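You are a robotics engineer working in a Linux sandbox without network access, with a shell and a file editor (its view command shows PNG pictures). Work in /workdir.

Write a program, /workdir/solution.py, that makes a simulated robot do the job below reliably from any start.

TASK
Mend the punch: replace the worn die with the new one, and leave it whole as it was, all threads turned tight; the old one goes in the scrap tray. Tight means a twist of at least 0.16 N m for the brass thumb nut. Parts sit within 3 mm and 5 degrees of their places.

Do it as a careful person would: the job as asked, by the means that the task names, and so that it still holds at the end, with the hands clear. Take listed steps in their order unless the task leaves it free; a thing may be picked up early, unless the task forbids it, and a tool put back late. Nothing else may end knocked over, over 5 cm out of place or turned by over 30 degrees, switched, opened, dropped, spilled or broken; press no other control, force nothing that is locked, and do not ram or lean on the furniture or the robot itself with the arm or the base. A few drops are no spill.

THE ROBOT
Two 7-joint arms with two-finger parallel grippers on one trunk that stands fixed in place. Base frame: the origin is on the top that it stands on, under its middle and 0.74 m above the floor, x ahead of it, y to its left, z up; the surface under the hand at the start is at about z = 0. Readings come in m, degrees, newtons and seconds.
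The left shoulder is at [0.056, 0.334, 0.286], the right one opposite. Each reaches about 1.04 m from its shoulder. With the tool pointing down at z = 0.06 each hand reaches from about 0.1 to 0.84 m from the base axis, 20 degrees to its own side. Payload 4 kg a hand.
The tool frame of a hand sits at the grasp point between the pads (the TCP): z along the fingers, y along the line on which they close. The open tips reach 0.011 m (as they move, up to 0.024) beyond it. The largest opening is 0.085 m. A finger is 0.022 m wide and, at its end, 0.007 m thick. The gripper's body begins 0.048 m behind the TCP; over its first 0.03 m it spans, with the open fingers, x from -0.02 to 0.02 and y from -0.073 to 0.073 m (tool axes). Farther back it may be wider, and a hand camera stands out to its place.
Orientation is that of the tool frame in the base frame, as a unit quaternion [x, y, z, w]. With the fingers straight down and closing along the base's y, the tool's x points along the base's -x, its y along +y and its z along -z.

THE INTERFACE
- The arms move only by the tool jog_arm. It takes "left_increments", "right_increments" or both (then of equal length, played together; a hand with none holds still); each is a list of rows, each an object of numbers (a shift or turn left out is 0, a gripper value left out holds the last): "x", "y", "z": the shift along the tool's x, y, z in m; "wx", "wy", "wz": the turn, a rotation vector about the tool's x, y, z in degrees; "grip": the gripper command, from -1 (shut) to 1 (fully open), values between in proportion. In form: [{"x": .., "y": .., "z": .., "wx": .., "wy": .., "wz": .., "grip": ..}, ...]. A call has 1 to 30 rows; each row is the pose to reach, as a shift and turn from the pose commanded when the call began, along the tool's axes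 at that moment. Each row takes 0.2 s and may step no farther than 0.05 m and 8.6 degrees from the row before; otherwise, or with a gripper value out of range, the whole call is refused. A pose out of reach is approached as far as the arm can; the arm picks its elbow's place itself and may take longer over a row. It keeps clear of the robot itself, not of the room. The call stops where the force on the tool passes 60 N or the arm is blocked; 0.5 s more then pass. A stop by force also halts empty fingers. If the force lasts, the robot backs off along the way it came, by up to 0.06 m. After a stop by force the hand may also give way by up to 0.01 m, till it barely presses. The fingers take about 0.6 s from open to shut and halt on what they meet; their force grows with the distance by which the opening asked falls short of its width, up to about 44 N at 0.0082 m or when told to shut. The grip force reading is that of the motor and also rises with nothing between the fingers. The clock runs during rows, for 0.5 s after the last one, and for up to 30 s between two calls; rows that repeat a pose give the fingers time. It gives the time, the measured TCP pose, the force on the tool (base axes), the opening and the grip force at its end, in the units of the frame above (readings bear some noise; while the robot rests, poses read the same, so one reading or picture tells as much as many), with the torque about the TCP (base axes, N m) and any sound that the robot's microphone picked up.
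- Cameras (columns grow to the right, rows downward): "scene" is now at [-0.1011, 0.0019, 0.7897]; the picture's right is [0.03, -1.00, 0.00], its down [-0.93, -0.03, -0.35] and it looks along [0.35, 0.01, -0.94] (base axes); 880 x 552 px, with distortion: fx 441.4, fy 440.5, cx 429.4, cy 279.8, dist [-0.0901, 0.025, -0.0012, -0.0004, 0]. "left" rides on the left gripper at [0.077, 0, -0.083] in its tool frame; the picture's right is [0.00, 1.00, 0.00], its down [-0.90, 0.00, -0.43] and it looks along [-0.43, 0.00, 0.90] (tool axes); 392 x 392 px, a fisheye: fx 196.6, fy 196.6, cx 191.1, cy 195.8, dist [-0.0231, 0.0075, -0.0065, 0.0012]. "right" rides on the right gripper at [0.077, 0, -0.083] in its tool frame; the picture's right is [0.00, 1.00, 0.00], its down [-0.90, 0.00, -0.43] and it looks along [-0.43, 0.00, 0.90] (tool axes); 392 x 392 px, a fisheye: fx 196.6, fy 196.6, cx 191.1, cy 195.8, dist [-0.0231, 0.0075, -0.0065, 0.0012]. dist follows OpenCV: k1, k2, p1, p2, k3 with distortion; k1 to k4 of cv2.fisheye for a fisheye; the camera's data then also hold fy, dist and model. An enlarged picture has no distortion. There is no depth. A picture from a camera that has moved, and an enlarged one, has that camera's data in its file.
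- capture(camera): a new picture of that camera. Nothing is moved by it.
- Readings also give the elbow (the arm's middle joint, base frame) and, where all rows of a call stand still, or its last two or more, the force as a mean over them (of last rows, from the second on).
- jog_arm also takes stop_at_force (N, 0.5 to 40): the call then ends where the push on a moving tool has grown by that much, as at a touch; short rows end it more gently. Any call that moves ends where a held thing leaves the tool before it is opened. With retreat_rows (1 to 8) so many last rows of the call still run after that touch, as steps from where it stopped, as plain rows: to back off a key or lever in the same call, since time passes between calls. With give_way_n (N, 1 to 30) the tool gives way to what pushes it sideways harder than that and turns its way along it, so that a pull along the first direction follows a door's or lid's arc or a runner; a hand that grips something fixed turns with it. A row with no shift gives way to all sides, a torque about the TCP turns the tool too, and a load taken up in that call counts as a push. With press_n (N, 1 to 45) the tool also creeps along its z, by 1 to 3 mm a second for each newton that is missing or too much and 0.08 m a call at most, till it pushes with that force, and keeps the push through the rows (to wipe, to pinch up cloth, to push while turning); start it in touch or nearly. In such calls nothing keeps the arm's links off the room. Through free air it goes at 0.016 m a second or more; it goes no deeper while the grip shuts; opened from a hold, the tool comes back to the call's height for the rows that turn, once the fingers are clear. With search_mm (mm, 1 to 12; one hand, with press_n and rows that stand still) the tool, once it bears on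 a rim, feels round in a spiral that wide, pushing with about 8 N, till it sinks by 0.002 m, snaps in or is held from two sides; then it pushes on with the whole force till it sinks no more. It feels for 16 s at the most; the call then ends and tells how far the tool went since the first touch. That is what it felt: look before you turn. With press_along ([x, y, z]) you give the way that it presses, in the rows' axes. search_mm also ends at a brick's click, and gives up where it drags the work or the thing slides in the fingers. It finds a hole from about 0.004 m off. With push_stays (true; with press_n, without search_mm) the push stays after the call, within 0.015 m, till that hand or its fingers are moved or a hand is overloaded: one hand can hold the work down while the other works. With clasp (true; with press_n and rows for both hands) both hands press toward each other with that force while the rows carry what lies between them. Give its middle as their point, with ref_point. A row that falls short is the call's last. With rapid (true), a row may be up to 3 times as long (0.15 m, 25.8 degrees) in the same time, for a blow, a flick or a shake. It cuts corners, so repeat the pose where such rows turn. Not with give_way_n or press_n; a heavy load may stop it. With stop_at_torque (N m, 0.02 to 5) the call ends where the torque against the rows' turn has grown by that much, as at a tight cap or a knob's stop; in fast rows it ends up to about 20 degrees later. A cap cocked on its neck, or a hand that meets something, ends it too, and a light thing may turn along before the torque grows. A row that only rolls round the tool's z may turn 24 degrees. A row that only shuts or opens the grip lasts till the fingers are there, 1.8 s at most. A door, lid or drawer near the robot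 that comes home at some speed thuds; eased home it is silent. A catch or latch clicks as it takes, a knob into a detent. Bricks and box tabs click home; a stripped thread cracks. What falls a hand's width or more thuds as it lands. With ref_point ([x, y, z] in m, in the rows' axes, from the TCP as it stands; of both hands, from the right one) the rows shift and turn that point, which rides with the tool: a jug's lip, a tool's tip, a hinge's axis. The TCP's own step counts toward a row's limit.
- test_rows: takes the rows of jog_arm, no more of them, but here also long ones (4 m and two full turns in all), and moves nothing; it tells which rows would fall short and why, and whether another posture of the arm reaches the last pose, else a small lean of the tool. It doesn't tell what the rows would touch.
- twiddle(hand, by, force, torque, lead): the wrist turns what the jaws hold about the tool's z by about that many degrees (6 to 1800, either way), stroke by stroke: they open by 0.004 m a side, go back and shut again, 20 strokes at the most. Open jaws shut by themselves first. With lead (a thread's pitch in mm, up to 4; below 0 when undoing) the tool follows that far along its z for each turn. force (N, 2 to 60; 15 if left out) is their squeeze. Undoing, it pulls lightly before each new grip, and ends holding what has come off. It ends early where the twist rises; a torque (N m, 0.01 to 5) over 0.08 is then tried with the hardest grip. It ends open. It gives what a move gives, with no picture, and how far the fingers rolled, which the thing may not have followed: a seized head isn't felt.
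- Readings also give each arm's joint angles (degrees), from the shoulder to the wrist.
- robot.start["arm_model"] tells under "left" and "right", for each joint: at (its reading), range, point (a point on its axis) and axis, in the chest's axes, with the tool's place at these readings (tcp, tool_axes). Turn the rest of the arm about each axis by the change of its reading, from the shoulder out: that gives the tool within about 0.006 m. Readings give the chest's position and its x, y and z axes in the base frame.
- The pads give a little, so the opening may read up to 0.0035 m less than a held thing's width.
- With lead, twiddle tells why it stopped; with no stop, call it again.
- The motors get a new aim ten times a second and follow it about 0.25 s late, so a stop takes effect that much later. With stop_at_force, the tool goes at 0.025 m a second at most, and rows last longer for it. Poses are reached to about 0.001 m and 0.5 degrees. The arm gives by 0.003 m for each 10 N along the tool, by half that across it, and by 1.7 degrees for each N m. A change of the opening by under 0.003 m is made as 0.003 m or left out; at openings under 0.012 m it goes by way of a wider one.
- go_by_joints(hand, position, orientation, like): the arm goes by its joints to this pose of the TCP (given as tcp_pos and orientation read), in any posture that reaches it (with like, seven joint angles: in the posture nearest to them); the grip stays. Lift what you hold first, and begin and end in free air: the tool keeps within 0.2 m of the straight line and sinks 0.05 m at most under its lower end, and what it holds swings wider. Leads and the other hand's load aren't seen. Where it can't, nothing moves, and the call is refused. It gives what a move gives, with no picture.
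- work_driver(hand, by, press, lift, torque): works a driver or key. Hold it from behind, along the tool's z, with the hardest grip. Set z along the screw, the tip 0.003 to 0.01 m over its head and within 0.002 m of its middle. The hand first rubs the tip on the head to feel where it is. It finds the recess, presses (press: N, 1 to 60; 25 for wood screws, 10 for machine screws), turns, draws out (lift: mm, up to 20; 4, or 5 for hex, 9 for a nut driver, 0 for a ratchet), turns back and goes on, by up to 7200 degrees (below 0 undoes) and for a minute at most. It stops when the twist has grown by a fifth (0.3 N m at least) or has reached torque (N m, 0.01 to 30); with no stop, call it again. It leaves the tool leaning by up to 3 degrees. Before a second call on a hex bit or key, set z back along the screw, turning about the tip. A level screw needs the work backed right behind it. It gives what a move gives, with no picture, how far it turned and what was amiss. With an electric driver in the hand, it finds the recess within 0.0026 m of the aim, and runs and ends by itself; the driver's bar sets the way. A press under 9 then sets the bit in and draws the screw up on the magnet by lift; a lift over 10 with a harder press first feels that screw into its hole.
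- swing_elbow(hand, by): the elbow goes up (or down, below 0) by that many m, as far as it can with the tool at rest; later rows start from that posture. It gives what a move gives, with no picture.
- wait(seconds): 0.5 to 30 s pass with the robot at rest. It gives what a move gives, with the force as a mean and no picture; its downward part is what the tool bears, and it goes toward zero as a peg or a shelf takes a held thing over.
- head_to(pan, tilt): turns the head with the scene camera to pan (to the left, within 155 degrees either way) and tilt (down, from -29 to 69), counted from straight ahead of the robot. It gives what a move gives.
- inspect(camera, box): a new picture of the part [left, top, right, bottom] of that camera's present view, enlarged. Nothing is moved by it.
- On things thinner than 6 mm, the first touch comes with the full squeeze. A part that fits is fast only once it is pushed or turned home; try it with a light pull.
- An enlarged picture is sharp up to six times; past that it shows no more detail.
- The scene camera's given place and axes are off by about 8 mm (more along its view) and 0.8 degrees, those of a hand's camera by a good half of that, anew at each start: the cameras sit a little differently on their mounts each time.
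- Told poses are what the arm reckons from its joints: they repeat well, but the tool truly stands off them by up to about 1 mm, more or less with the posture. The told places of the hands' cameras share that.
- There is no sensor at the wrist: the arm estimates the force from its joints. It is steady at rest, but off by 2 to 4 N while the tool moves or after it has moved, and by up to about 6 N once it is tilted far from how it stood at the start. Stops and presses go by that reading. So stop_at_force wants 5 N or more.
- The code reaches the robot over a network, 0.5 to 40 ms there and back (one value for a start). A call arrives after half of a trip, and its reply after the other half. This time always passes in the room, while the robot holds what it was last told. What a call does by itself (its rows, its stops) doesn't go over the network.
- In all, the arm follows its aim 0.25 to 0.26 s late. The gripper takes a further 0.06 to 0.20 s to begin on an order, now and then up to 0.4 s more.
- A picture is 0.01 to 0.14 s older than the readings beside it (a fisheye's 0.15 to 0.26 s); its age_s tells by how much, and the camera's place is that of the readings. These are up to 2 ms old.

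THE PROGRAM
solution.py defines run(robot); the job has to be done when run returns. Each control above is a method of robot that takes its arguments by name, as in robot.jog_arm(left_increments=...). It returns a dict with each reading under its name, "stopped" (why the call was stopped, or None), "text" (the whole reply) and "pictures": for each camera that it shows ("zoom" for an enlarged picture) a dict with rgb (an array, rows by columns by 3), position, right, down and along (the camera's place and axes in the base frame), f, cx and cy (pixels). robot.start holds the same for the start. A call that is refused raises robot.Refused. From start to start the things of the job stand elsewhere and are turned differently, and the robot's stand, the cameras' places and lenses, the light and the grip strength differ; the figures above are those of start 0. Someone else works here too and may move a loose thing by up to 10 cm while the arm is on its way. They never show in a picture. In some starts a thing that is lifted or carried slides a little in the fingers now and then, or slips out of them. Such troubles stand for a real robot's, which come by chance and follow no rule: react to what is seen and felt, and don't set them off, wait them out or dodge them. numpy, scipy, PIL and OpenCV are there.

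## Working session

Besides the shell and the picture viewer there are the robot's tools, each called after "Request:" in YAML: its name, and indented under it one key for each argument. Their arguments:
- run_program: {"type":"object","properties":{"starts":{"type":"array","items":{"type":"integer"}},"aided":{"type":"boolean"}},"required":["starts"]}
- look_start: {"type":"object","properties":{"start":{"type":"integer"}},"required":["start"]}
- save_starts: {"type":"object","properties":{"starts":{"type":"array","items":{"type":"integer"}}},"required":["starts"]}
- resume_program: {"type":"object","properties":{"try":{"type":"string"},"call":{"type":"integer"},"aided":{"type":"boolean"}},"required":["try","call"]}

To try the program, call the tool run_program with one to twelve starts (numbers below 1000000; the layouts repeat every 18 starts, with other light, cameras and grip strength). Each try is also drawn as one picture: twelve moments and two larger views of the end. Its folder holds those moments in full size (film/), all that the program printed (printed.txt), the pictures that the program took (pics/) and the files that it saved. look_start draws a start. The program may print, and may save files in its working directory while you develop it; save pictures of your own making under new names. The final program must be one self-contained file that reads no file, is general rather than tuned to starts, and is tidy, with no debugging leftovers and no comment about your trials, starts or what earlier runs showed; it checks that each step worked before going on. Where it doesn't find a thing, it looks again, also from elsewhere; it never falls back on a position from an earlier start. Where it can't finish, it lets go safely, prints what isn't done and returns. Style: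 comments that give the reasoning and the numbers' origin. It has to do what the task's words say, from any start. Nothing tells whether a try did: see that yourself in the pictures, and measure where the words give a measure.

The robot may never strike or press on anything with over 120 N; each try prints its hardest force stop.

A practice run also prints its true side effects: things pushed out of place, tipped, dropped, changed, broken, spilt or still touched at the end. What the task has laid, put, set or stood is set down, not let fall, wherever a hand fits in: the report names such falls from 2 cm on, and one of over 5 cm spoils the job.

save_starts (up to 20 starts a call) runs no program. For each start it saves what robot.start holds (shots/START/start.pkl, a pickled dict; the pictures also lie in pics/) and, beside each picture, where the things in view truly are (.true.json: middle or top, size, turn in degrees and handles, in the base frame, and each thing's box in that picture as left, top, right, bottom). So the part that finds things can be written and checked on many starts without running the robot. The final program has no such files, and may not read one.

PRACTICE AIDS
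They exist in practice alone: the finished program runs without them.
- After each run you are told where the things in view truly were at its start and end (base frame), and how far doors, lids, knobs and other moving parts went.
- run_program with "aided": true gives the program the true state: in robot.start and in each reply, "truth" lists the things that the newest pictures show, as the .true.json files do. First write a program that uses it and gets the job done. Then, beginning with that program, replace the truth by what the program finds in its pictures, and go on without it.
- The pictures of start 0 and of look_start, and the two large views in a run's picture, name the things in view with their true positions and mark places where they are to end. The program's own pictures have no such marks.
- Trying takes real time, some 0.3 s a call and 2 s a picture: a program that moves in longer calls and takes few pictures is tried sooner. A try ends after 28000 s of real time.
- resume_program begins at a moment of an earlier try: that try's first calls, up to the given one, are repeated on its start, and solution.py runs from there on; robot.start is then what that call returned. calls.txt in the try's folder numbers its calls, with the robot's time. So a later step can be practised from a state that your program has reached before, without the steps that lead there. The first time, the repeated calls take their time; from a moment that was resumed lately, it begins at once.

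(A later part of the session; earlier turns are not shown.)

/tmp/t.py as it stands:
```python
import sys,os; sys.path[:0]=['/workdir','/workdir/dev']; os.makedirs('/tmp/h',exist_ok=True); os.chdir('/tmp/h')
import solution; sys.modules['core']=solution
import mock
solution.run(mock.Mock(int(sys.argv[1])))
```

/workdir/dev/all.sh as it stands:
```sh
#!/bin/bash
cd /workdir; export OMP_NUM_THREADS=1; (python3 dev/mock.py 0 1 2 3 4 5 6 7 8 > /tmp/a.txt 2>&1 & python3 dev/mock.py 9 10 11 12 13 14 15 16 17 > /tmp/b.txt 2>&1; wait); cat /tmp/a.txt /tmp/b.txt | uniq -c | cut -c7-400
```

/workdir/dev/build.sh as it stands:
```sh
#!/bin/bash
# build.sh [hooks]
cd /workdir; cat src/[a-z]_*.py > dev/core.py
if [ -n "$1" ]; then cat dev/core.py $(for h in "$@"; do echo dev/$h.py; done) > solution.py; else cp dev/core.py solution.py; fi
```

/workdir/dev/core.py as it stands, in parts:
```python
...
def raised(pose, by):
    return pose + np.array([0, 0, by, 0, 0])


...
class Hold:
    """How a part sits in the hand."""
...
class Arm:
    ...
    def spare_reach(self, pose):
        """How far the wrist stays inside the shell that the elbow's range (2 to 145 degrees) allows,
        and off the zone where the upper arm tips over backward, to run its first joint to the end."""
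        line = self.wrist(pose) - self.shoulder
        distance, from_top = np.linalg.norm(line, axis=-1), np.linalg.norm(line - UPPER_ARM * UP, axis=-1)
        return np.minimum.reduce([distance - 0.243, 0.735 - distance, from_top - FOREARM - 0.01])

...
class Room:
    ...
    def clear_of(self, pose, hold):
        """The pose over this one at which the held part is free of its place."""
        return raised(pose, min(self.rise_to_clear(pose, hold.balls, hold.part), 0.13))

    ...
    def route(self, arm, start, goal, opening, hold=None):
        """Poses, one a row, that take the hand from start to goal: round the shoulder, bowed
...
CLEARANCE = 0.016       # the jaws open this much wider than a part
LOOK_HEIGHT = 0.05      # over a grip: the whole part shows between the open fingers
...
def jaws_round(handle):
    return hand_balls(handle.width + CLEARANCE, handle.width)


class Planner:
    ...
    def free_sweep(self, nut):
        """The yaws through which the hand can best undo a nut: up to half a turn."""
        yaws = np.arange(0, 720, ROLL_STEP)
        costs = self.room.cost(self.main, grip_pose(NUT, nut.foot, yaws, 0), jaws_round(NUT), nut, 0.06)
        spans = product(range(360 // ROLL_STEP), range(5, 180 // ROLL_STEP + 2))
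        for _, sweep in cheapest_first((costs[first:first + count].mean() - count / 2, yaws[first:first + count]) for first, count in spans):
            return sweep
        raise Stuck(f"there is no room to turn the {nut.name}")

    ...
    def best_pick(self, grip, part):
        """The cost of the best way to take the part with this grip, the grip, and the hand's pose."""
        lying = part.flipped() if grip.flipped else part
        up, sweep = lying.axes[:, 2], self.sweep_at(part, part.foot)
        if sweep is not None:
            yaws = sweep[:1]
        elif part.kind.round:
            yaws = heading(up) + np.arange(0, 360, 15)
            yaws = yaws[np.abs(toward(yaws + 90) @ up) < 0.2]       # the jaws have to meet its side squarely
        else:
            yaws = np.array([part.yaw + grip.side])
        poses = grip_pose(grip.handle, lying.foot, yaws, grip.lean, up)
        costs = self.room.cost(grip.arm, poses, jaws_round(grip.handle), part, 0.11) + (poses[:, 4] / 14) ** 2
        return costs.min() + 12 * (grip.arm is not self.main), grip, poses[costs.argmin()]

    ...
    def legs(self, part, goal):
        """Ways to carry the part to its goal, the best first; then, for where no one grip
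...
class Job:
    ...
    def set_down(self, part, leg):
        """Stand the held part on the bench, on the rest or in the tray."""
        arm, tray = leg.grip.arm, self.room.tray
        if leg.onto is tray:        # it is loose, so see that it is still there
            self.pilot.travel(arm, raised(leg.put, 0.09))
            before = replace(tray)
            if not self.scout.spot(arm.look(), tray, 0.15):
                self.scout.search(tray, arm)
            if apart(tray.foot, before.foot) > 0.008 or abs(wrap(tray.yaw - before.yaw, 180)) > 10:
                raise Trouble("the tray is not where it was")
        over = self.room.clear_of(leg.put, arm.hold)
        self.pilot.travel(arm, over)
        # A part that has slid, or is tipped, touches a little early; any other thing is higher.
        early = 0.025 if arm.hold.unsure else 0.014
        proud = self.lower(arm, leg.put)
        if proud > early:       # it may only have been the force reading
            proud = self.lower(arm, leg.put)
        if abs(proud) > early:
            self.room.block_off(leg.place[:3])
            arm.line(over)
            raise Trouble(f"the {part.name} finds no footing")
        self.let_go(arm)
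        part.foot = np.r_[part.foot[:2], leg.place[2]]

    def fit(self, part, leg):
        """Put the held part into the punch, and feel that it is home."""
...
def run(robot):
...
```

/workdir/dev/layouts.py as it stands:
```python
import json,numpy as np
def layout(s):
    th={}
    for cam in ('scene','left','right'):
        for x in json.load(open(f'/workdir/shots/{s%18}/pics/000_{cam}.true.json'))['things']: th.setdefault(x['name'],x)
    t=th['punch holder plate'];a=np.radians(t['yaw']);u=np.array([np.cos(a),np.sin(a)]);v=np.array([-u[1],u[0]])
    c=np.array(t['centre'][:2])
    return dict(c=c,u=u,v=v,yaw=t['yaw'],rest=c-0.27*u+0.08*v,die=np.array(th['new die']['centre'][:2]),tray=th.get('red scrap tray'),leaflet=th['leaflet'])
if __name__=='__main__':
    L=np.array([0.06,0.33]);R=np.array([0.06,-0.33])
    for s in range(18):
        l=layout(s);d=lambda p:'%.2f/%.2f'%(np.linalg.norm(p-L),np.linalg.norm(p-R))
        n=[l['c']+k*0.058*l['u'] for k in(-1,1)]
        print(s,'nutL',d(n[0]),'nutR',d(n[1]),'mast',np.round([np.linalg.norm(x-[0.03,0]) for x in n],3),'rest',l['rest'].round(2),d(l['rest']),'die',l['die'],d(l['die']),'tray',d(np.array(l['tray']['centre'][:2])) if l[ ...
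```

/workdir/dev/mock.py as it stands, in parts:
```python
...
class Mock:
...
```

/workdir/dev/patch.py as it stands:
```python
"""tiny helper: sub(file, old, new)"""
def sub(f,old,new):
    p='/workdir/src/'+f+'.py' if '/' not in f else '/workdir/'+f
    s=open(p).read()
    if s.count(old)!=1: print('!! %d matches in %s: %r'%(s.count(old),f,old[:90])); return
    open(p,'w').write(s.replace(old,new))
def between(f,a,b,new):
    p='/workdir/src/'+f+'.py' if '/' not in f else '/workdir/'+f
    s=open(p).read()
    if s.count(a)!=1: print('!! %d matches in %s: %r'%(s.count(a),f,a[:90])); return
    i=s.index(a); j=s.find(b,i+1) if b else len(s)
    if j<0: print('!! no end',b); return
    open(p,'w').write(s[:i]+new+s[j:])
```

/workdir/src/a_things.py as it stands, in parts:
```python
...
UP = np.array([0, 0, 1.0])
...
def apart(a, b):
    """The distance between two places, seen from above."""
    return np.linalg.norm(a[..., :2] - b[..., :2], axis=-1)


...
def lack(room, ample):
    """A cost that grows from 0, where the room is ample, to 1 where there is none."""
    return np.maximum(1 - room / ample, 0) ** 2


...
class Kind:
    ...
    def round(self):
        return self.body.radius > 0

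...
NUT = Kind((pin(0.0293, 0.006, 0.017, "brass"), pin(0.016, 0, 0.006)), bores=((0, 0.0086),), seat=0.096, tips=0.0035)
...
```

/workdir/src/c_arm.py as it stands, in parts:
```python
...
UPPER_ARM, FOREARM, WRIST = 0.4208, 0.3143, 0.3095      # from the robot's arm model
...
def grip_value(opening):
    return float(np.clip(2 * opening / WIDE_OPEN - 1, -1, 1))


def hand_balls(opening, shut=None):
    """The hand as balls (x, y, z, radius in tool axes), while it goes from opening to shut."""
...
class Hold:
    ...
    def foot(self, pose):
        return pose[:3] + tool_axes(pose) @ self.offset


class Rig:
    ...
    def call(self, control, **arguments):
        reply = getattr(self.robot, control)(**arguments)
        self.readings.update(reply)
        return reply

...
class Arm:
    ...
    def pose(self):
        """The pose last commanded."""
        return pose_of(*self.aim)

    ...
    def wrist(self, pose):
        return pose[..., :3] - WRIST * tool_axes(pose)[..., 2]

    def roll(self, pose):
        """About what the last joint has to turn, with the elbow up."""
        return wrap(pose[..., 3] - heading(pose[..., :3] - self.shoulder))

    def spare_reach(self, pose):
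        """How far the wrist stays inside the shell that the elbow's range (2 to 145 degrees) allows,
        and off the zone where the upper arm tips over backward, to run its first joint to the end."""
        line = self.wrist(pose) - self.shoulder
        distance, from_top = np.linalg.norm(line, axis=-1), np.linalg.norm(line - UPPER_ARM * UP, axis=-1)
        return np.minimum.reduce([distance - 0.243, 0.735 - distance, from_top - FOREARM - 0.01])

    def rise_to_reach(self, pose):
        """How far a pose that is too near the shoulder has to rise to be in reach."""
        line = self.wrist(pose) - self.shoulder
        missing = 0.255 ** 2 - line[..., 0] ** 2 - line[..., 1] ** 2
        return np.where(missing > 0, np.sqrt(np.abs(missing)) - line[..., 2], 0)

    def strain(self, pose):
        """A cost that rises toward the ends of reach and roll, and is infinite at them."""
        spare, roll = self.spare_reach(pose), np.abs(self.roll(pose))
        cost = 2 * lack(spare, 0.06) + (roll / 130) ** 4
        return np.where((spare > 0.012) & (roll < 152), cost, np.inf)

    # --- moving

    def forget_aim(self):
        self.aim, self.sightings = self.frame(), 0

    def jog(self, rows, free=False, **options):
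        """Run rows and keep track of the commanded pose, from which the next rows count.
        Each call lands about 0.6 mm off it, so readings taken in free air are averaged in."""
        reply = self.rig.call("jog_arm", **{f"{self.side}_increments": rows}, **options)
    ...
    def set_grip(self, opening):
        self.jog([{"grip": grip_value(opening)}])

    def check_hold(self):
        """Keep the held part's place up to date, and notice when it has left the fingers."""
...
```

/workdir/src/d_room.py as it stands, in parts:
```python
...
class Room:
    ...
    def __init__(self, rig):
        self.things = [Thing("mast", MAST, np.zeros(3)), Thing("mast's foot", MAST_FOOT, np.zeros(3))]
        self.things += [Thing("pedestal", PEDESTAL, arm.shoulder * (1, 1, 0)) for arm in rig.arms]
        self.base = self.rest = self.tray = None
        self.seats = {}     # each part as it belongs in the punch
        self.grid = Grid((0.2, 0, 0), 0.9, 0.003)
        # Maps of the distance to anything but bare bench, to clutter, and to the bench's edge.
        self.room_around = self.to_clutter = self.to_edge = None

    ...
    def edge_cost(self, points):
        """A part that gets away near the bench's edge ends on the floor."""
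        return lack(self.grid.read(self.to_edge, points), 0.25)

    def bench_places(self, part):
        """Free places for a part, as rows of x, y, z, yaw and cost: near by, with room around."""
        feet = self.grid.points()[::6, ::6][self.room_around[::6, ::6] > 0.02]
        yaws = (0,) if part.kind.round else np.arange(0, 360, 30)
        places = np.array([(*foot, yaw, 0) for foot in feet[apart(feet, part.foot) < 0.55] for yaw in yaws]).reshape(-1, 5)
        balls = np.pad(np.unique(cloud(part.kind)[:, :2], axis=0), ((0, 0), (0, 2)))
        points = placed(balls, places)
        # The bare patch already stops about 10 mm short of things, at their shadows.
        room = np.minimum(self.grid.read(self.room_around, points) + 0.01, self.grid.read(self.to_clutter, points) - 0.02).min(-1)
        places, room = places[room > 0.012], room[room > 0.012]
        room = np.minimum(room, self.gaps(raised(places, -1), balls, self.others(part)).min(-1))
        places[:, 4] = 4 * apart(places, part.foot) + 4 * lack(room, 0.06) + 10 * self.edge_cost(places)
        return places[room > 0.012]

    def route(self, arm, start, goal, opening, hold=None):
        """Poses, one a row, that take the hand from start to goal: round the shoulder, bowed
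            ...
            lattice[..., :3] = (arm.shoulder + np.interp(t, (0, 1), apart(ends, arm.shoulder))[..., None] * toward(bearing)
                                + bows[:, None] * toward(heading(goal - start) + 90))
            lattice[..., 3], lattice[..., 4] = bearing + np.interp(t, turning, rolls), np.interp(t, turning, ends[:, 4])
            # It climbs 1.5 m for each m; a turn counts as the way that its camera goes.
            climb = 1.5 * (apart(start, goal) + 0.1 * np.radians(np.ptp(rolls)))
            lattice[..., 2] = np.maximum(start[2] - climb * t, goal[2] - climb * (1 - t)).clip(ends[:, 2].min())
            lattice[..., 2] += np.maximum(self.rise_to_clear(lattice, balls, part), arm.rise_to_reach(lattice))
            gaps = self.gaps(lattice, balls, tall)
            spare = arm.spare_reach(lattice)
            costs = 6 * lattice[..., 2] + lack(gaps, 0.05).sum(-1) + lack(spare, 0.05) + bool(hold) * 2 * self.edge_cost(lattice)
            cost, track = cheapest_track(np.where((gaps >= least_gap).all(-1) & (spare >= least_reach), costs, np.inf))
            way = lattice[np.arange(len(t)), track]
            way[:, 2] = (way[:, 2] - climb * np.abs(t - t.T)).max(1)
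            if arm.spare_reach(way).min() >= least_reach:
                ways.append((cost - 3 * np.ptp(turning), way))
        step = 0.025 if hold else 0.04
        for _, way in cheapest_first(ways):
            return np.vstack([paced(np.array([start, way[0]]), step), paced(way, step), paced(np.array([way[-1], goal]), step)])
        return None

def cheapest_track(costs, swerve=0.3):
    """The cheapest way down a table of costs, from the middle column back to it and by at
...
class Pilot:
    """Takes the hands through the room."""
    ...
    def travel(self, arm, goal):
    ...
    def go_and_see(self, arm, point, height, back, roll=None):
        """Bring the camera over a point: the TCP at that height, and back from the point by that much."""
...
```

```bash
cd /workdir && cat > /tmp/dbg.py <<'E'
import sys; sys.path.insert(0,'/workdir/dev')
import mock, core
from core import *
cl=Planner.choose_leg
ct=core.cheapest_track
def show(costs):
    r=ct(costs); print(r[0])
    for row,c in zip(costs.T,range(99)):
        if 9<c<17: print(''.join('#' if not np.isfinite(x) else 'o' if r[1][i]==c else '.' for i,x in enumerate(row)))
    return r
N=[0]
def choose(self,part,goal):
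    if part.name=='new die': N[0]+=1
    if N[0]==2:
        room=self.room
        leg=next(self.legs(part,goal)); core.cheapest_track=show
        arm=leg.grip.arm; width=.0315; print(leg.pick,leg.put,arm.pose,arm.spare_reach(leg.pick)); hold=Hold(part,leg.pick,leg.grip)
        print(room.route(arm, arm.pose, raised(leg.pick, LOOK_HEIGHT), width + CLEARANCE) is None)
        print(room.route(arm, room.clear_of(leg.pick, hold), room.clear_of(leg.put, hold), width, hold) is None)
        raise SystemExit
    return cl(self,part,goal)
Planner.choose_leg=choose
run(mock.Mock(17))
E
export OMP_NUM_THREADS=1; python3 /tmp/dbg.py | uniq
```

```text
[ 0.308  0.288  0.033 75.     0.   ] [  0.21   -0.157   0.049 -75.001   0.   ] [  0.31    0.291   0.084  60.    -10.   ] 0.014845333255025073
15.854243373827778
...............................
oo............................o
..oooooooooooooooooooooooooooo.
...............................
16.088177969563827
...............................
o.............................o
.ooooooooooooooooooooooooooooo.
...............................
15.76718909117576
...............................
oooooooo......................o
........oooooooooooooooooooooo.
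...............................
False
inf
...#######.....................
...######......................
..#######......................
..#######.....................o
.######........................
.#####.........................
..##...........................
inf
...#######.....................
...######......................
..#######......................
..#######.....................o
.######........................
.#####.........................
..##...........................
inf
....######.....................
...#######.....................
...######......................
..#######.....................o
..#####........................
.#####.........................
..##...........................
True
```

```bash
cd /workdir && cat > /tmp/p.py <<'E'
import sys; sys.path.insert(0,'/workdir/dev')
from patch import *
between('c_arm','    def spare_reach(','    def rise_to_reach','''    def spare_reach(self, pose):
        """How far the wrist stays inside the shell that the elbow's range (2 to 145 degrees)
        allows, and outside the zone over the shoulder where the arm would have to whip round."""
        line = self.wrist(pose) - self.shoulder
        distance = np.linalg.norm(line, axis=-1)
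        return np.minimum.reduce([distance - 0.243, 0.735 - distance, np.hypot(line[..., 0], line[..., 1]) - 0.17])

    def cramp(self, pose):
        """A cost near the ends of reach, and where the upper arm would tip over backward:
        from there its first joint soon runs to its end."""
        from_top = np.linalg.norm(self.wrist(pose) - self.shoulder - UPPER_ARM * UP, axis=-1)
        return 3 * lack(self.spare_reach(pose), 0.06) + 4 * lack(from_top - FOREARM, 0.06)

''')
between('c_arm','        spare, roll = self.spare_reach(pose)','    # --- moving','''        roll = np.abs(self.roll(pose))
        return np.where((self.spare_reach(pose) > 0.012) & (roll < 152), self.cramp(pose) + (roll / 130) ** 4, np.inf)

''')
sub('d_room','''            spare = arm.spare_reach(lattice)
            costs = 6 * lattice[..., 2] + lack(gaps, 0.05).sum(-1) + lack(spare, 0.05) + bool(hold) * 2 * self.edge_cost(lattice)
            cost, track = cheapest_track(np.where((gaps >= least_gap).all(-1) & (spare >= least_reach), costs, np.inf))
''','''            costs = 6 * lattice[..., 2] + lack(gaps, 0.05).sum(-1) + arm.cramp(lattice) / 3
            costs += 2 * self.edge_cost(lattice) if hold else 0
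            costs[(gaps < least_gap).any(-1) | (arm.spare_reach(lattice) < least_reach)] = np.inf
            cost, track = cheapest_track(costs)
''')
sub('f_plan','jaws_round(grip.handle), part, 0.11) + (poses','jaws_round(grip.handle), part, LOOK_HEIGHT) + (poses')
sub('f_plan','jaws_round(grip.handle), part, 0.11)\n','jaws_round(grip.handle), part, LOOK_HEIGHT)\n')
sub('f_plan','jaws_round(NUT), nut, 0.06)','jaws_round(NUT), nut, LOOK_HEIGHT)')
sub('g_job','            self.pilot.travel(arm, raised(leg.put, 0.09))\n','            self.pilot.go_and_see(arm, tray.foot, 0.13, 0.08, arm.roll(leg.put))\n')
sub('d_room','''        self.seats = {}     # each part as it belongs in the punch
''','''        self.seats = {}     # each part as it belongs in the punch
        self.used = []      # where parts have been put down; if that did not help, another place may
''')
sub('d_room','''        return places[room > 0.012]

    def route''','''        places[:, 4] += 3 * sum(lack(apart(places, place), 0.1) for place in self.used)
        return places[room > 0.012]

    def route''')
sub('g_job','''        part.foot = np.r_[part.foot[:2], leg.place[2]]
''','''        part.foot = np.r_[part.foot[:2], leg.place[2]]
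        self.room.used.append(part.foot)
''')
E
python3 /tmp/p.py; dev/build.sh hooks; dev/all.sh
```

```text
1 0  nut r0(0.26,0.19)  nut r0(-0.14,0.08)  hol r10(-0.27,0.08)  spr r0(0.16,0.03)  spr r0(0.35,0.21)  str r0(0.30,0.30)  die r0(0.29,0.06)>-10  die r-17(0.42,0.17)* | sim 789 calls 379 pics 50 cpu 23
1 1  nut r0(0.01,0.12)  nut r0(-0.11,0.11)  hol r0(-0.27,0.08)  spr r0(0.24,0.19)  spr r0(-0.18,-0.03)  str r0(0.33,0.25)  die r0(0.29,0.06)>-24  die r-17(0.14,0.10)* | sim 772 calls 377 pics 50 cpu 24
1 2  nut r0(0.15,0.07)  nut r0(-0.16,0.04)  hol r10(-0.27,0.08)  spr r0(0.35,0.21)  spr r0(-0.22,0.20)  str r0(-0.07,-0.11)  die r0(0.29,0.06)>-17  die r-10(0.04,0.10)* | sim 773 calls 379 pics 50 cpu 24
1 3  nut r0(-0.13,0.12)  nut r0(-0.18,-0.02)  hol r0(-0.27,0.08)  spr r0(-0.04,0.11)  spr r0(-0.21,0.19)  str r0(-0.31,0.21)  die r0(0.27,0.05)>-24  die r-17(0.06,0.11)* | sim 776 calls 379 pics 50 cpu 23
1 4  nut r0(0.12,0.12)  nut r0(-0.13,0.10)  hol r10(-0.27,0.09)  spr r0(0.19,0.19)  spr r0(0.28,0.19)  str r0(0.39,0.20)  die r0(0.29,0.06)>-10 | sim 752 calls 363 pics 48 cpu 23
1 5  nut l0(0.10,0.13)  nut l0(-0.12,0.11)  hol l0(-0.27,0.08)  spr l0(-0.04,0.13)  spr l0(-0.17,-0.02)  str l0(-0.29,0.28)  die l0(0.26,0.06)>24 | sim 733 calls 360 pics 48 cpu 21
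1 6  nut r0(0.14,0.11)  nut r0(-0.17,0.00)  hol r10(-0.27,0.08)  spr r0(0.06,0.11)  spr r0(0.22,0.17)  str r0(0.36,0.26)  die r0(0.29,0.06)>-17 | sim 752 calls 363 pics 48 cpu 23
1 7  nut r0(0.14,0.09)  nut r0(-0.07,0.13)  hol r-10(-0.27,0.09)  spr r0(0.36,0.18)  spr r0(-0.14,0.14)  str r0(0.48,0.12)  die r0(0.29,0.05)>-10 | sim 771 calls 368 pics 48 cpu 23
1 8  nut r0(0.16,0.13)  nut r0(-0.13,0.09)  hol r10(-0.27,0.08)  spr r0(0.29,0.20)  spr r0(0.01,0.12)  str r0(0.39,0.19)  die r0(0.29,0.06)>-10 | sim 751 calls 365 pics 48 cpu 23
1 9  nut r0(0.06,0.13)  nut r0(-0.13,0.11)  hol r10(-0.27,0.08)  spr r0(-0.03,0.12)  spr r0(0.28,0.20)  str r0(0.46,0.14)  die r0(0.29,0.06)>-10 | sim 756 calls 365 pics 48 cpu 23
1 10  nut r0(0.16,0.06)  nut r0(0.37,0.20)  hol r17(-0.27,0.09)  spr r0(0.45,0.13)  spr r0(-0.13,0.09)  str r0(0.53,0.07)  die r0(0.29,0.06) | sim 772 calls 367 pics 48 cpu 22
1 11  nut r0(0.15,0.07)  nut r0(-0.18,-0.01)  hol r10(-0.27,0.08)  spr r0(0.38,0.18)  spr r0(-0.14,0.12)  str r0(-0.03,0.11)  die r0(0.29,0.06)>-10 | sim 745 calls 363 pics 48 cpu 23
1 12  nut r0(0.06,0.13)  nut r0(-0.19,-0.02)  hol r10(-0.27,0.08)  spr r0(0.14,0.09)  spr r0(-0.04,0.15)  str r0(0.22,0.21)  die r0(0.29,0.05)>-17 | sim 757 calls 366 pics 48 cpu 23
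1 13  nut r0(0.26,0.14)  nut r0(-0.13,0.11)  hol r10(-0.27,0.08)  spr r0(-0.01,0.12)  spr r0(0.33,0.20)  str r0(0.26,0.27)  die r0(0.17,0.04)the tray is not where it was; trying again
1   die r0(0.15,0.05)  die r-24(0.41,0.16)* | sim 775 calls 380 pics 51 cpu 23
1 14  nut r0(-0.13,0.12)  nut r0(-0.04,0.11)  hol r10(-0.27,0.08)  spr r0(0.37,0.20)  spr r0(0.03,0.12)  str r0(0.47,0.13)  die r0(0.29,0.06) | sim 781 calls 380 pics 48 cpu 22
1 15  nut l0(-0.18,-0.02)  nut l0(-0.29,0.21)  hol l0(-0.27,0.08)  spr l0(-0.38,0.17)  spr l0(-0.14,0.07)  str l0(-0.14,-0.10)  die l0(-0.36,0.26)*  die l10(0.27,-0.08)>30  die l17(-0.28,0.30)* | sim 801 calls 400 pics 54 cpu 24
1 16  nut r0(0.09,0.13)  nut r0(-0.15,0.06)  hol r17(-0.27,0.08)  spr r0(0.20,0.18)  spr r0(-0.00,0.11)  str r0(0.29,0.23)  die r0(0.29,0.06) | sim 751 calls 363 pics 48 cpu 24
1 17  nut l0(0.15,0.12)  nut l0(-0.15,0.05)  hol l0(-0.27,0.08)  spr l0(0.07,0.10)  spr l0(-0.22,-0.01)  str l0(-0.03,-0.13)  die l0(0.23,-0.00)>10  die l-10(-0.40,0.21)* | sim 756 calls 377 pics 50 cpu 23
```

```bash
cd /workdir && cat > dev/stage.py <<'E'


def _stage(P, S):
    """practice only: let go of a part in mid-carry, to exercise the recovery"""
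    travel = Pilot.travel
    st = {}

    def t(self, arm, goal):
        if 'rng' not in st:
            st['rng'] = np.random.default_rng(int(np.asarray(self.rig.robot.start['pictures']['scene']['rgb'], int).sum())); st['done'] = set()
        rng = st['rng']
        if arm.hold and arm.hold.part.name not in st['done'] and len(st['done']) < 4 and rng.random() < 0.33:
            way = self.room.route(arm, arm.pose, goal, arm.opening, arm.hold)
            if way is not None and len(way) > 5:
                st['done'].add(arm.hold.part.name)
                k = int(rng.integers(1, min(len(way) - 2, 18))); tilt = float(rng.choice([0, 0, 25, 45, 55]) if arm.hold.part.kind.round else rng.choice([0, 15]))
                poses = list(way[:k]); last = way[k - 1]; n = int(abs(tilt) / 7) + 1
                end = last + np.array([0, 0, 0.012 * (tilt > 0), 0, tilt])
                if not np.isfinite(self.room.cost(arm, end[None], hand_balls(0.06), arm.hold.part))[0]:
                    end, n = last, 1
                poses += list(np.linspace(last, end, n + 1)[1:])
                poses += [w - last + end for w in way[k:k + 2]]
                rows = arm.rows(poses); rows[-2]['grip'] = grip_value(arm.hold.grip.handle.width + 0.02)
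                arm.parked = False
                print('STAGED', arm.hold.part.name, 'tilt', end[4] - last[4], end[:3].round(2))
                arm.jog(rows); self.rig.call('wait', seconds=0.5); arm.forget_aim(); arm.set_grip(0.06)
                arm.line(np.r_[arm.pose[:4], last[4]]); arm.set_grip(0); arm.check_hold()
        return travel(self, arm, goal)
    Pilot.travel = t
E
dev/build.sh hooks stage; export OMP_NUM_THREADS=1; timeout 300 python3 /tmp/t.py 8 | head
```

```text
(no output)
```

```bash
cd /workdir; ls; wc -l src/*.py dev/*.py; cat dev/build.sh; cat dev/stage.py; tail -30 /tmp/h/log.txt; ps aux | grep python | head
```

```text
dev
pics
runs
shots
solution.py
src
start0
   232 src/a_things.py
   376 src/b_vision.py
   313 src/c_arm.py
   241 src/d_room.py
   219 src/e_scout.py
   155 src/f_plan.py
   280 src/g_job.py
    63 dev/base0.py
  1816 dev/core.py
    25 dev/exam.py
    25 dev/geo.py
   136 dev/hooks.py
    14 dev/layouts.py
    18 dev/maps.py
   102 dev/mock.py
    17 dev/mont.py
    13 dev/patch.py
    30 dev/probe.py
    46 dev/probe2.py
    24 dev/replay.py
    29 dev/stage.py
    39 dev/state.py
    29 dev/views.py
  4242 total
#!/bin/bash
# build.sh [hooks]
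cd /workdir; cat src/[a-z]_*.py > dev/core.py
if [ -n "$1" ]; then cat dev/core.py $(for h in "$@"; do echo dev/$h.py; done) > solution.py; else cp dev/core.py solution.py; fi


def _stage(P, S):
    """practice only: let go of a part in mid-carry, to exercise the recovery"""
    travel = Pilot.travel
    st = {}

    def t(self, arm, goal):
        if 'rng' not in st:
            st['rng'] = np.random.default_rng(int(np.asarray(self.rig.robot.start['pictures']['scene']['rgb'], int).sum())); st['done'] = set()
        rng = st['rng']
        if arm.hold and arm.hold.part.name not in st['done'] and len(st['done']) < 4 and rng.random() < 0.33:
            way = self.room.route(arm, arm.pose, goal, arm.opening, arm.hold)
            if way is not None and len(way) > 5:
                st['done'].add(arm.hold.part.name)
                k = int(rng.integers(1, min(len(way) - 2, 18))); tilt = float(rng.choice([0, 0, 25, 45, 55]) if arm.hold.part.kind.round else rng.choice([0, 15]))
                poses = list(way[:k]); last = way[k - 1]; n = int(abs(tilt) / 7) + 1
                end = last + np.array([0, 0, 0.012 * (tilt > 0), 0, tilt])
                if not np.isfinite(self.room.cost(arm, end[None], hand_balls(0.06), arm.hold.part))[0]:
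                    end, n = last, 1
                poses += list(np.linspace(last, end, n + 1)[1:])
                poses += [w - last + end for w in way[k:k + 2]]
                rows = arm.rows(poses); rows[-2]['grip'] = grip_value(arm.hold.grip.handle.width + 0.02)
                arm.parked = False
                print('STAGED', arm.hold.part.name, 'tilt', end[4] - last[4], end[:3].round(2))
                arm.jog(rows); self.rig.call('wait', seconds=0.5); arm.forget_aim(); arm.set_grip(0.06)
                arm.line(np.r_[arm.pose[:4], last[4]]); arm.set_grip(0); arm.check_hold()
        return travel(self, arm, goal)
    Pilot.travel = t
 482  882.6     . jog_a l 16  p [ 0.4262 -0.1208  0.22  ] y-20.0 l0.0 w0.0850 F [0. 0. 0.] Tz0.00 J125,-41,72,85,41,106,134    
 484  883.1     SEE find_fallen pic 484 stripper plate scores [] NONE; guess 
 485  886.8     . jog_a l 16  p [0.4242 0.4075 0.2454] y31.3 l0.0 w0.0850 F [0. 0. 0.] Tz0.00 J125,-41,72,85,41,106,134    
 486  890.5     . jog_a l 16  p [0.0599 0.7101 0.25  ] y90.0 l-0.0 w0.0850 F [0. 0. 0.] Tz0.00 J125,-41,72,85,41,106,134    
 487  890.5     . go_by l 0 {'position': [0.05989999999999989, 0.7101, 0.25], 'orientation': [0.7071067811865475, 0.7071067811865477, -2.5960858389725096e-18, 7.180621798355246e-18], 'like': [-90.00000000000003, 13, 0, 100, 0, 65, 0]} p [0.0599 0.7101 0.25  ] y90.0 l-0.0 w0.0850 F [0. 0. 0.] Tz0.00 J125,-41,72,85,41,106,134    
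 488  894.8     . jog_a r 19  p [ 0.4509 -0.2529  0.22  ] y25.1 l-0.0 w0.0600 F [0. 0. 0.] Tz-0.02 J35,16,-10,86,3,78,136    
 489  898.9     . jog_a r 18  p [0.0313 0.1226 0.22  ] y120.0 l0.0 w0.0600 F [0. 0. 0.] Tz-0.02 J35,16,-10,86,3,78,136    
 491  899.4     SEE find_fallen pic 491 stripper plate scores [] NONE; guess 
 492  903.7     . jog_a r 19  p [ 0.454  -0.3307  0.22  ] y12.9 l0.0 w0.0600 F [0. 0. 0.] Tz-0.02 J35,16,-10,86,3,78,136    
 493  907.8     . jog_a r 18  p [ 0.0599 -0.7099  0.25  ] y270.0 l0.0 w0.0600 F [0. 0. 0.] Tz-0.02 J35,16,-10,86,3,78,136    
 494  913.3     . jog_a l 25  p [0.2799 0.0832 0.22  ] y-50.0 l-0.0 w0.0850 F [0. 0. 0.] Tz0.00 J125,-41,72,85,41,106,134    
 496  913.8     SEE find_fallen pic 496 stripper plate scores [] NONE; guess 
 497  919.5     . jog_a l 26  p [0.0599 0.7101 0.25  ] y90.0 l-0.0 w0.0850 F [0. 0. 0.] Tz0.00 J125,-41,72,85,41,106,134    
 498  919.5     . go_by l 0 {'position': [0.059899999999999884, 0.7101, 0.25], 'orientation': [0.7071067811865477, 0.7071067811865474, -8.172053673941885e-18, 4.870707958901924e-19], 'like': [-90.00000000000003, 13, 0, 100, 0, 65, 0]} p [0.0599 0.7101 0.25  ] y90.0 l-0.0 w0.0850 F [0. 0. 0.] Tz0.00 J125,-41,72,85,41,106,134    
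 499  923.8     . jog_a r 19  p [ 0.4261 -0.3068  0.22  ] y-1.1 l0.0 w0.0600 F [0. 0. 0.] Tz-0.02 J35,16,-10,86,3,78,136    
 500  927.9     . jog_a r 18  p [0.304  0.2867 0.22  ] y70.0 l0.0 w0.0600 F [0. 0. 0.] Tz-0.02 J35,16,-10,86,3,78,136    
 502  928.4     SEE find_fallen pic 502 stripper plate scores [] NONE; guess 
 503  932.5     . jog_a r 18  p [ 0.4053 -0.3494  0.22  ] y-6.1 l-0.0 w0.0600 F [0. 0. 0.] Tz-0.02 J35,16,-10,86,3,78,136    
 504  936.6     . jog_a r 18  p [ 0.0599 -0.7099  0.25  ] y270.0 l-0.0 w0.0600 F [0. 0. 0.] Tz-0.02 J35,16,-10,86,3,78,136    
 505  941.3     . jog_a l 21  p [0.418  0.2971 0.2849] y-47.2 l-0.0 w0.0850 F [0. 0. 0.] Tz0.00 J125,-41,72,85,41,106,134    
 506  945.8     . jog_a l 20  p [ 0.0701 -0.1342  0.22  ] y190.0 l-0.0 w0.0850 F [0. 0. 0.] Tz0.00 J125,-41,72,85,41,106,134    
 508  946.3     SEE find_fallen pic 508 stripper plate scores [] NONE; guess 
 509  948.8     . jog_a l 10  p [0.2306 0.0619 0.22  ] y210.0 l-0.0 w0.0850 F [0. 0. 0.] Tz0.00 J125,-41,72,85,41,106,134    
 511  949.3     SEE find_fallen pic 511 stripper plate scores ['0.30', '0.28'] at [ 0.2539 -0.0902  0.0703] moved mm [-77.5 228.  -61.7] dyaw 306.3 
 512  955.0     . jog_a l 26  p [0.4225 0.008  0.22  ] y10.0 l0.0 w0.0850 F [0. 0. 0.] Tz0.00 J125,-41,72,85,41,106,134    
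 514  955.5     SEE find_fallen pic 514 stripper plate scores [] NONE; guess 
 515  961.6     . jog_a l 28  p [0.0599 0.7101 0.25  ] y90.0 l0.0 w0.0850 F [0. 0. 0.] Tz0.00 J125,-41,72,85,41,106,134    
 516  961.6     . go_by l 0 {'position': [0.05989999999999992, 0.7100999999999996, 0.25], 'orientation': [0.7071067811865478, 0.7071067811865474, 6.1163119306576626e-18, -3.6454446322072814e-19], 'like': [-90.00000000000001, 13, 0, 100, 0, 65, 0]} p [0.0599 0.7101 0.25  ] y90.0 l0.0 w0.0850 F [0. 0. 0.] Tz0.00 J125,-41,72,85,41,106,134    
 517  966.1     . jog_a r 20  p [ 0.4557 -0.3073  0.22  ] y29.4 l-0.0 w0.0600 F [0. 0. 0.] Tz-0.02 J35,16,-10,86,3,78,136    
 518  970.6     . jog_a r 20  p [0.2128 0.3006 0.22  ] y130.0 l0.0 w0.0600 F [0. 0. 0.] Tz-0.02 J35,16,-10,86,3,78,136    
agent     3892  0.0  0.0   4320  2676 ?        S    23:44   0:00 grep python
```

```bash
cd /workdir; cat src/a_things.py
```

```text
"""Mend the punch: swap its worn die for the new one and build it up again.

The punch is a stack on two posts: die, stripper plate, two springs, holder plate and
two thumb nuts. One arm takes the stack down, parks the parts, changes the die and
builds the stack up in the leaflet's order. The other arm only helps where the first
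does not reach. Sizes are those of the parts; every place comes from the pictures.

Lengths are in m, angles in degrees and places in the robot's base frame.
"""
from collections import namedtuple
from contextlib import suppress
from dataclasses import dataclass, replace
from functools import lru_cache
from itertools import product

import cv2
import numpy as np
from scipy import ndimage
from scipy.optimize import least_squares
from scipy.spatial.transform import Rotation


class Trouble(Exception):
    """A step did not work; it may be worth another try."""


class Lost(Trouble):
    """A part is not in the fingers, or not where it was left."""


class NoWay(Trouble):
    """A hand cannot get where it is needed."""


class Stuck(Exception):
    """The job cannot be taken any further."""


UP = np.array([0, 0, 1.0])


def wrap(angle, period=360):
    return (angle + period / 2) % period - period / 2


def heading(vector):
    return np.degrees(np.arctan2(vector[..., 1], vector[..., 0]))


def toward(angle):
    """The level unit vector with this heading."""
    angle = np.radians(angle)
    return np.stack([np.cos(angle), np.sin(angle), np.zeros_like(angle)], -1)


def apart(a, b):
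    """The distance between two places, seen from above."""
    return np.linalg.norm(a[..., :2] - b[..., :2], axis=-1)


def unit(vectors):
    return vectors / np.linalg.norm(vectors, axis=-1, keepdims=True)


def lack(room, ample):
    """A cost that grows from 0, where the room is ample, to 1 where there is none."""
    return np.maximum(1 - room / ample, 0) ** 2


def best_first(scored):
    return sorted(scored, key=lambda item: -item[0])


def cheapest_first(priced):
    return sorted((item for item in priced if np.isfinite(item[0])), key=lambda item: item[0])


@lru_cache(4096)
def attitude(yaw, tilt, roll):
    return Rotation.from_euler("ZYX", (yaw, tilt, roll), degrees=True).as_matrix()


# ------------------------------------------------------------------------- things

# An upright block or pin in a thing's own frame: u along it, v across it, z up.
Solid = namedtuple("Solid", "u v half_u half_v radius low high colour")


def block(length, width, low, high, colour=None, u=0.0, v=0.0):
    return Solid(u, v, length / 2, width / 2, 0.0, low, high, colour)


def pin(diameter, low, high, colour=None, u=0.0):
    return Solid(u, 0.0, 0.0, 0.0, diameter / 2, low, high, colour)


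def corners(solid, count=18):
    """A solid's outline in its thing's frame, counter-clockwise; a pin's as a polygon."""
    if solid.radius:
        return (solid.u, solid.v, 0) + solid.radius * toward(np.arange(count) * 360 / count)
    return (solid.u, solid.v, 0) + np.array([(1, 1, 0), (-1, 1, 0), (-1, -1, 0), (1, -1, 0)]) * (solid.half_u, solid.half_v, 0)


@dataclass(frozen=True, eq=False)
class Kind:
    solids: tuple           # the first is the main body
    margin: float = 0.003   # room that a hand leaves round it
    bores: tuple = ()       # (u, diameter) of the holes through the body
    seat: float = 0.0       # height of its foot in the whole punch
    tips: float = 0.0       # height of the finger tips over its foot in a grip

    @property
    def body(self):
        return self.solids[0]

    @property
    def round(self):
        return self.body.radius > 0

    @property
    def reversible(self):
        """Whether it is the same either way up."""
        return len(self.solids) == 1

    @property
    def width(self):
        return 2 * (self.body.half_v + self.body.radius)

    @property
    def height(self):
        return max(solid.high for solid in self.solids)

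    @property
    def extent(self):
        return max(np.hypot(abs(s.u) + s.half_u, abs(s.v) + s.half_v) + s.radius for s in self.solids)


# Sizes as measured on the parts. The finger tips stay 1.5 mm or more over whatever
# a part rests on; the die sits 8 mm deep in its pocket, so they stay higher there.
POSTS = (-0.058, 0.058)
NUT = Kind((pin(0.0293, 0.006, 0.017, "brass"), pin(0.016, 0, 0.006)), bores=((0, 0.0086),), seat=0.096, tips=0.0035)
SPRING = Kind((pin(0.030, 0, 0.032, "red"),), bores=((0, 0.0175),), seat=0.047, tips=0.005)
NEW_DIE = Kind((pin(0.0315, 0, 0.020, "steel"),), bores=((0, 0.013),), seat=0.016, tips=0.0095)
WORN_DIE = replace(NEW_DIE, solids=(NEW_DIE.body._replace(colour="amber"),))
STRIPPER = Kind((block(0.156, 0.044, 0, 0.010, "amber"),),
                bores=((0, 0.013), *((u, 0.0165) for u in POSTS)), seat=0.037, tips=0.0015)
KNOB = Kind((pin(0.020, 0.016, 0.044, "dark"),), tips=0.019)
HOLDER = Kind((block(0.156, 0.0476, 0, 0.016, "steel"), KNOB.body, pin(0.012, -0.038, 0)),
              bores=tuple((u, 0.0176) for u in POSTS), seat=0.079, tips=0.0)
BASE = Kind((block(0.180, 0.093, 0, 0.024, "blue"),
             *(block(0.022, 0.030, 0, 0.007, "steel", u=u) for u in (-0.101, 0.101)),   # lugs
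             *(pin(0.024, 0.024, 0.037, "steel", u=u) for u in POSTS),                  # collars
             *(pin(0.016, 0.037, 0.096, u=u) for u in POSTS),                           # posts
             *(pin(0.008, 0.096, 0.110, u=u) for u in POSTS)))                          # studs
REST = Kind((block(0.130, 0.060, 0, 0.004, "wood"),
             *(block(0.023, 0.060, 0.004, 0.045, "wood", u=u) for u in (-0.035, 0.035))), 0.006)
TRAY = Kind((block(0.140, 0.100, 0, 0.005, "red"),
             *(block(0.005, 0.100, 0.005, 0.032, "red", u=u) for u in (-0.0675, 0.0675)),
             *(block(0.140, 0.005, 0.005, 0.032, "red", v=v) for v in (-0.0475, 0.0475))), 0.008)

# The leaflet is an A3 card, propped up like a tent: its face goes back by half its height.
LEAFLET_SLANT = 0.5
LEAFLET = Kind(tuple(block(0.420, 0.265 - 2 * LEAFLET_SLANT * z, z, z + 0.033) for z in np.arange(8) * 0.033), 0.004)

# Too tall to pass over: the wall, the head's mast with its foot, and an arm's pedestal.
TALL = 0.8
WALL = Kind((block(3.0, 1.0, 0, TALL, v=0.5),), 0.02)
MAST = Kind((block(0.175, 0.060, 0, TALL, u=-0.0625),), 0.010)
MAST_FOOT = Kind((block(0.072, 0.050, 0, 0.115, u=0.036), pin(0.110, 0, 0.015, u=-0.030)), 0.010)
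PEDESTAL = Kind((pin(0.092, 0, TALL),), 0.019)

# The stack from the bottom up, as the leaflet lists it: name, kind and place along the base.
STACK = (("worn die", WORN_DIE, 0.0), ("stripper plate", STRIPPER, 0.0),
         ("left spring", SPRING, POSTS[0]), ("right spring", SPRING, POSTS[1]), ("holder plate", HOLDER, 0.0),
         ("left nut", NUT, POSTS[0]), ("right nut", NUT, POSTS[1]))
WHOLE_PUNCH = Kind(BASE.solids[:1] + tuple(
    s._replace(u=u, low=s.low + kind.seat, high=s.high + kind.seat)
    for _, kind, u in STACK[1:] for s in kind.solids if s.colour))


@dataclass(eq=False)
class Thing:
    name: str
    kind: Kind
    foot: np.ndarray        # the origin of its own frame
    yaw: float = 0.0        # the heading of its u axis
    tilt: float = 0.0       # about v, and
    roll: float = 0.0       # about u: both are 0 unless it has fallen

    @property
    def axes(self):
        return attitude(float(self.yaw), float(self.tilt), float(self.roll))

    def at(self, u=0.0, v=0.0, z=0.0):
        """Base-frame points for coordinates in the thing's own frame."""
        return self.foot + np.stack(np.broadcast_arrays(u, v, z), -1) @ self.axes.T

    @property
    def top(self):
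        return self.at(z=self.kind.body.high)

    @property
    def middle(self):
        return self.at(z=(self.kind.body.low + self.kind.body.high) / 2)

    @property
    def tipped(self):
        """The angle by which it is off upright."""
        return round(np.degrees(np.arccos(np.clip(self.axes[2, 2], -1, 1))))

    def posed(self, middle, *angles):
        """A copy with its middle there and, where given, with this yaw, tilt and roll."""
        copy = replace(self, **dict(zip(("yaw", "tilt", "roll"), angles)))
        copy.foot = copy.foot + middle - copy.middle
        return copy

    def flipped(self):
        """A copy that takes up the same room, but with its top for its foot."""
        return replace(self, foot=self.top, roll=wrap(self.roll + 180))

    def take_place_of(self, other):
        self.foot, self.yaw, self.tilt, self.roll = other.foot, other.yaw, other.tilt, other.roll

    def outline(self, solid, z):
        return self.foot + (corners(solid) + z * UP) @ self.axes.T

    def beside(self, solid, points):
        """How far the points lie to the side of one of its solids."""
        offset = points[..., :2] - self.at(solid.u, solid.v)[:2]
        u = np.abs(offset @ toward(self.yaw)[:2]) - solid.half_u
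        v = np.abs(offset @ toward(self.yaw + 90)[:2]) - solid.half_v
        return np.where((u > 0) & (v > 0), np.hypot(u, v), np.maximum(u, v)) - solid.radius
```

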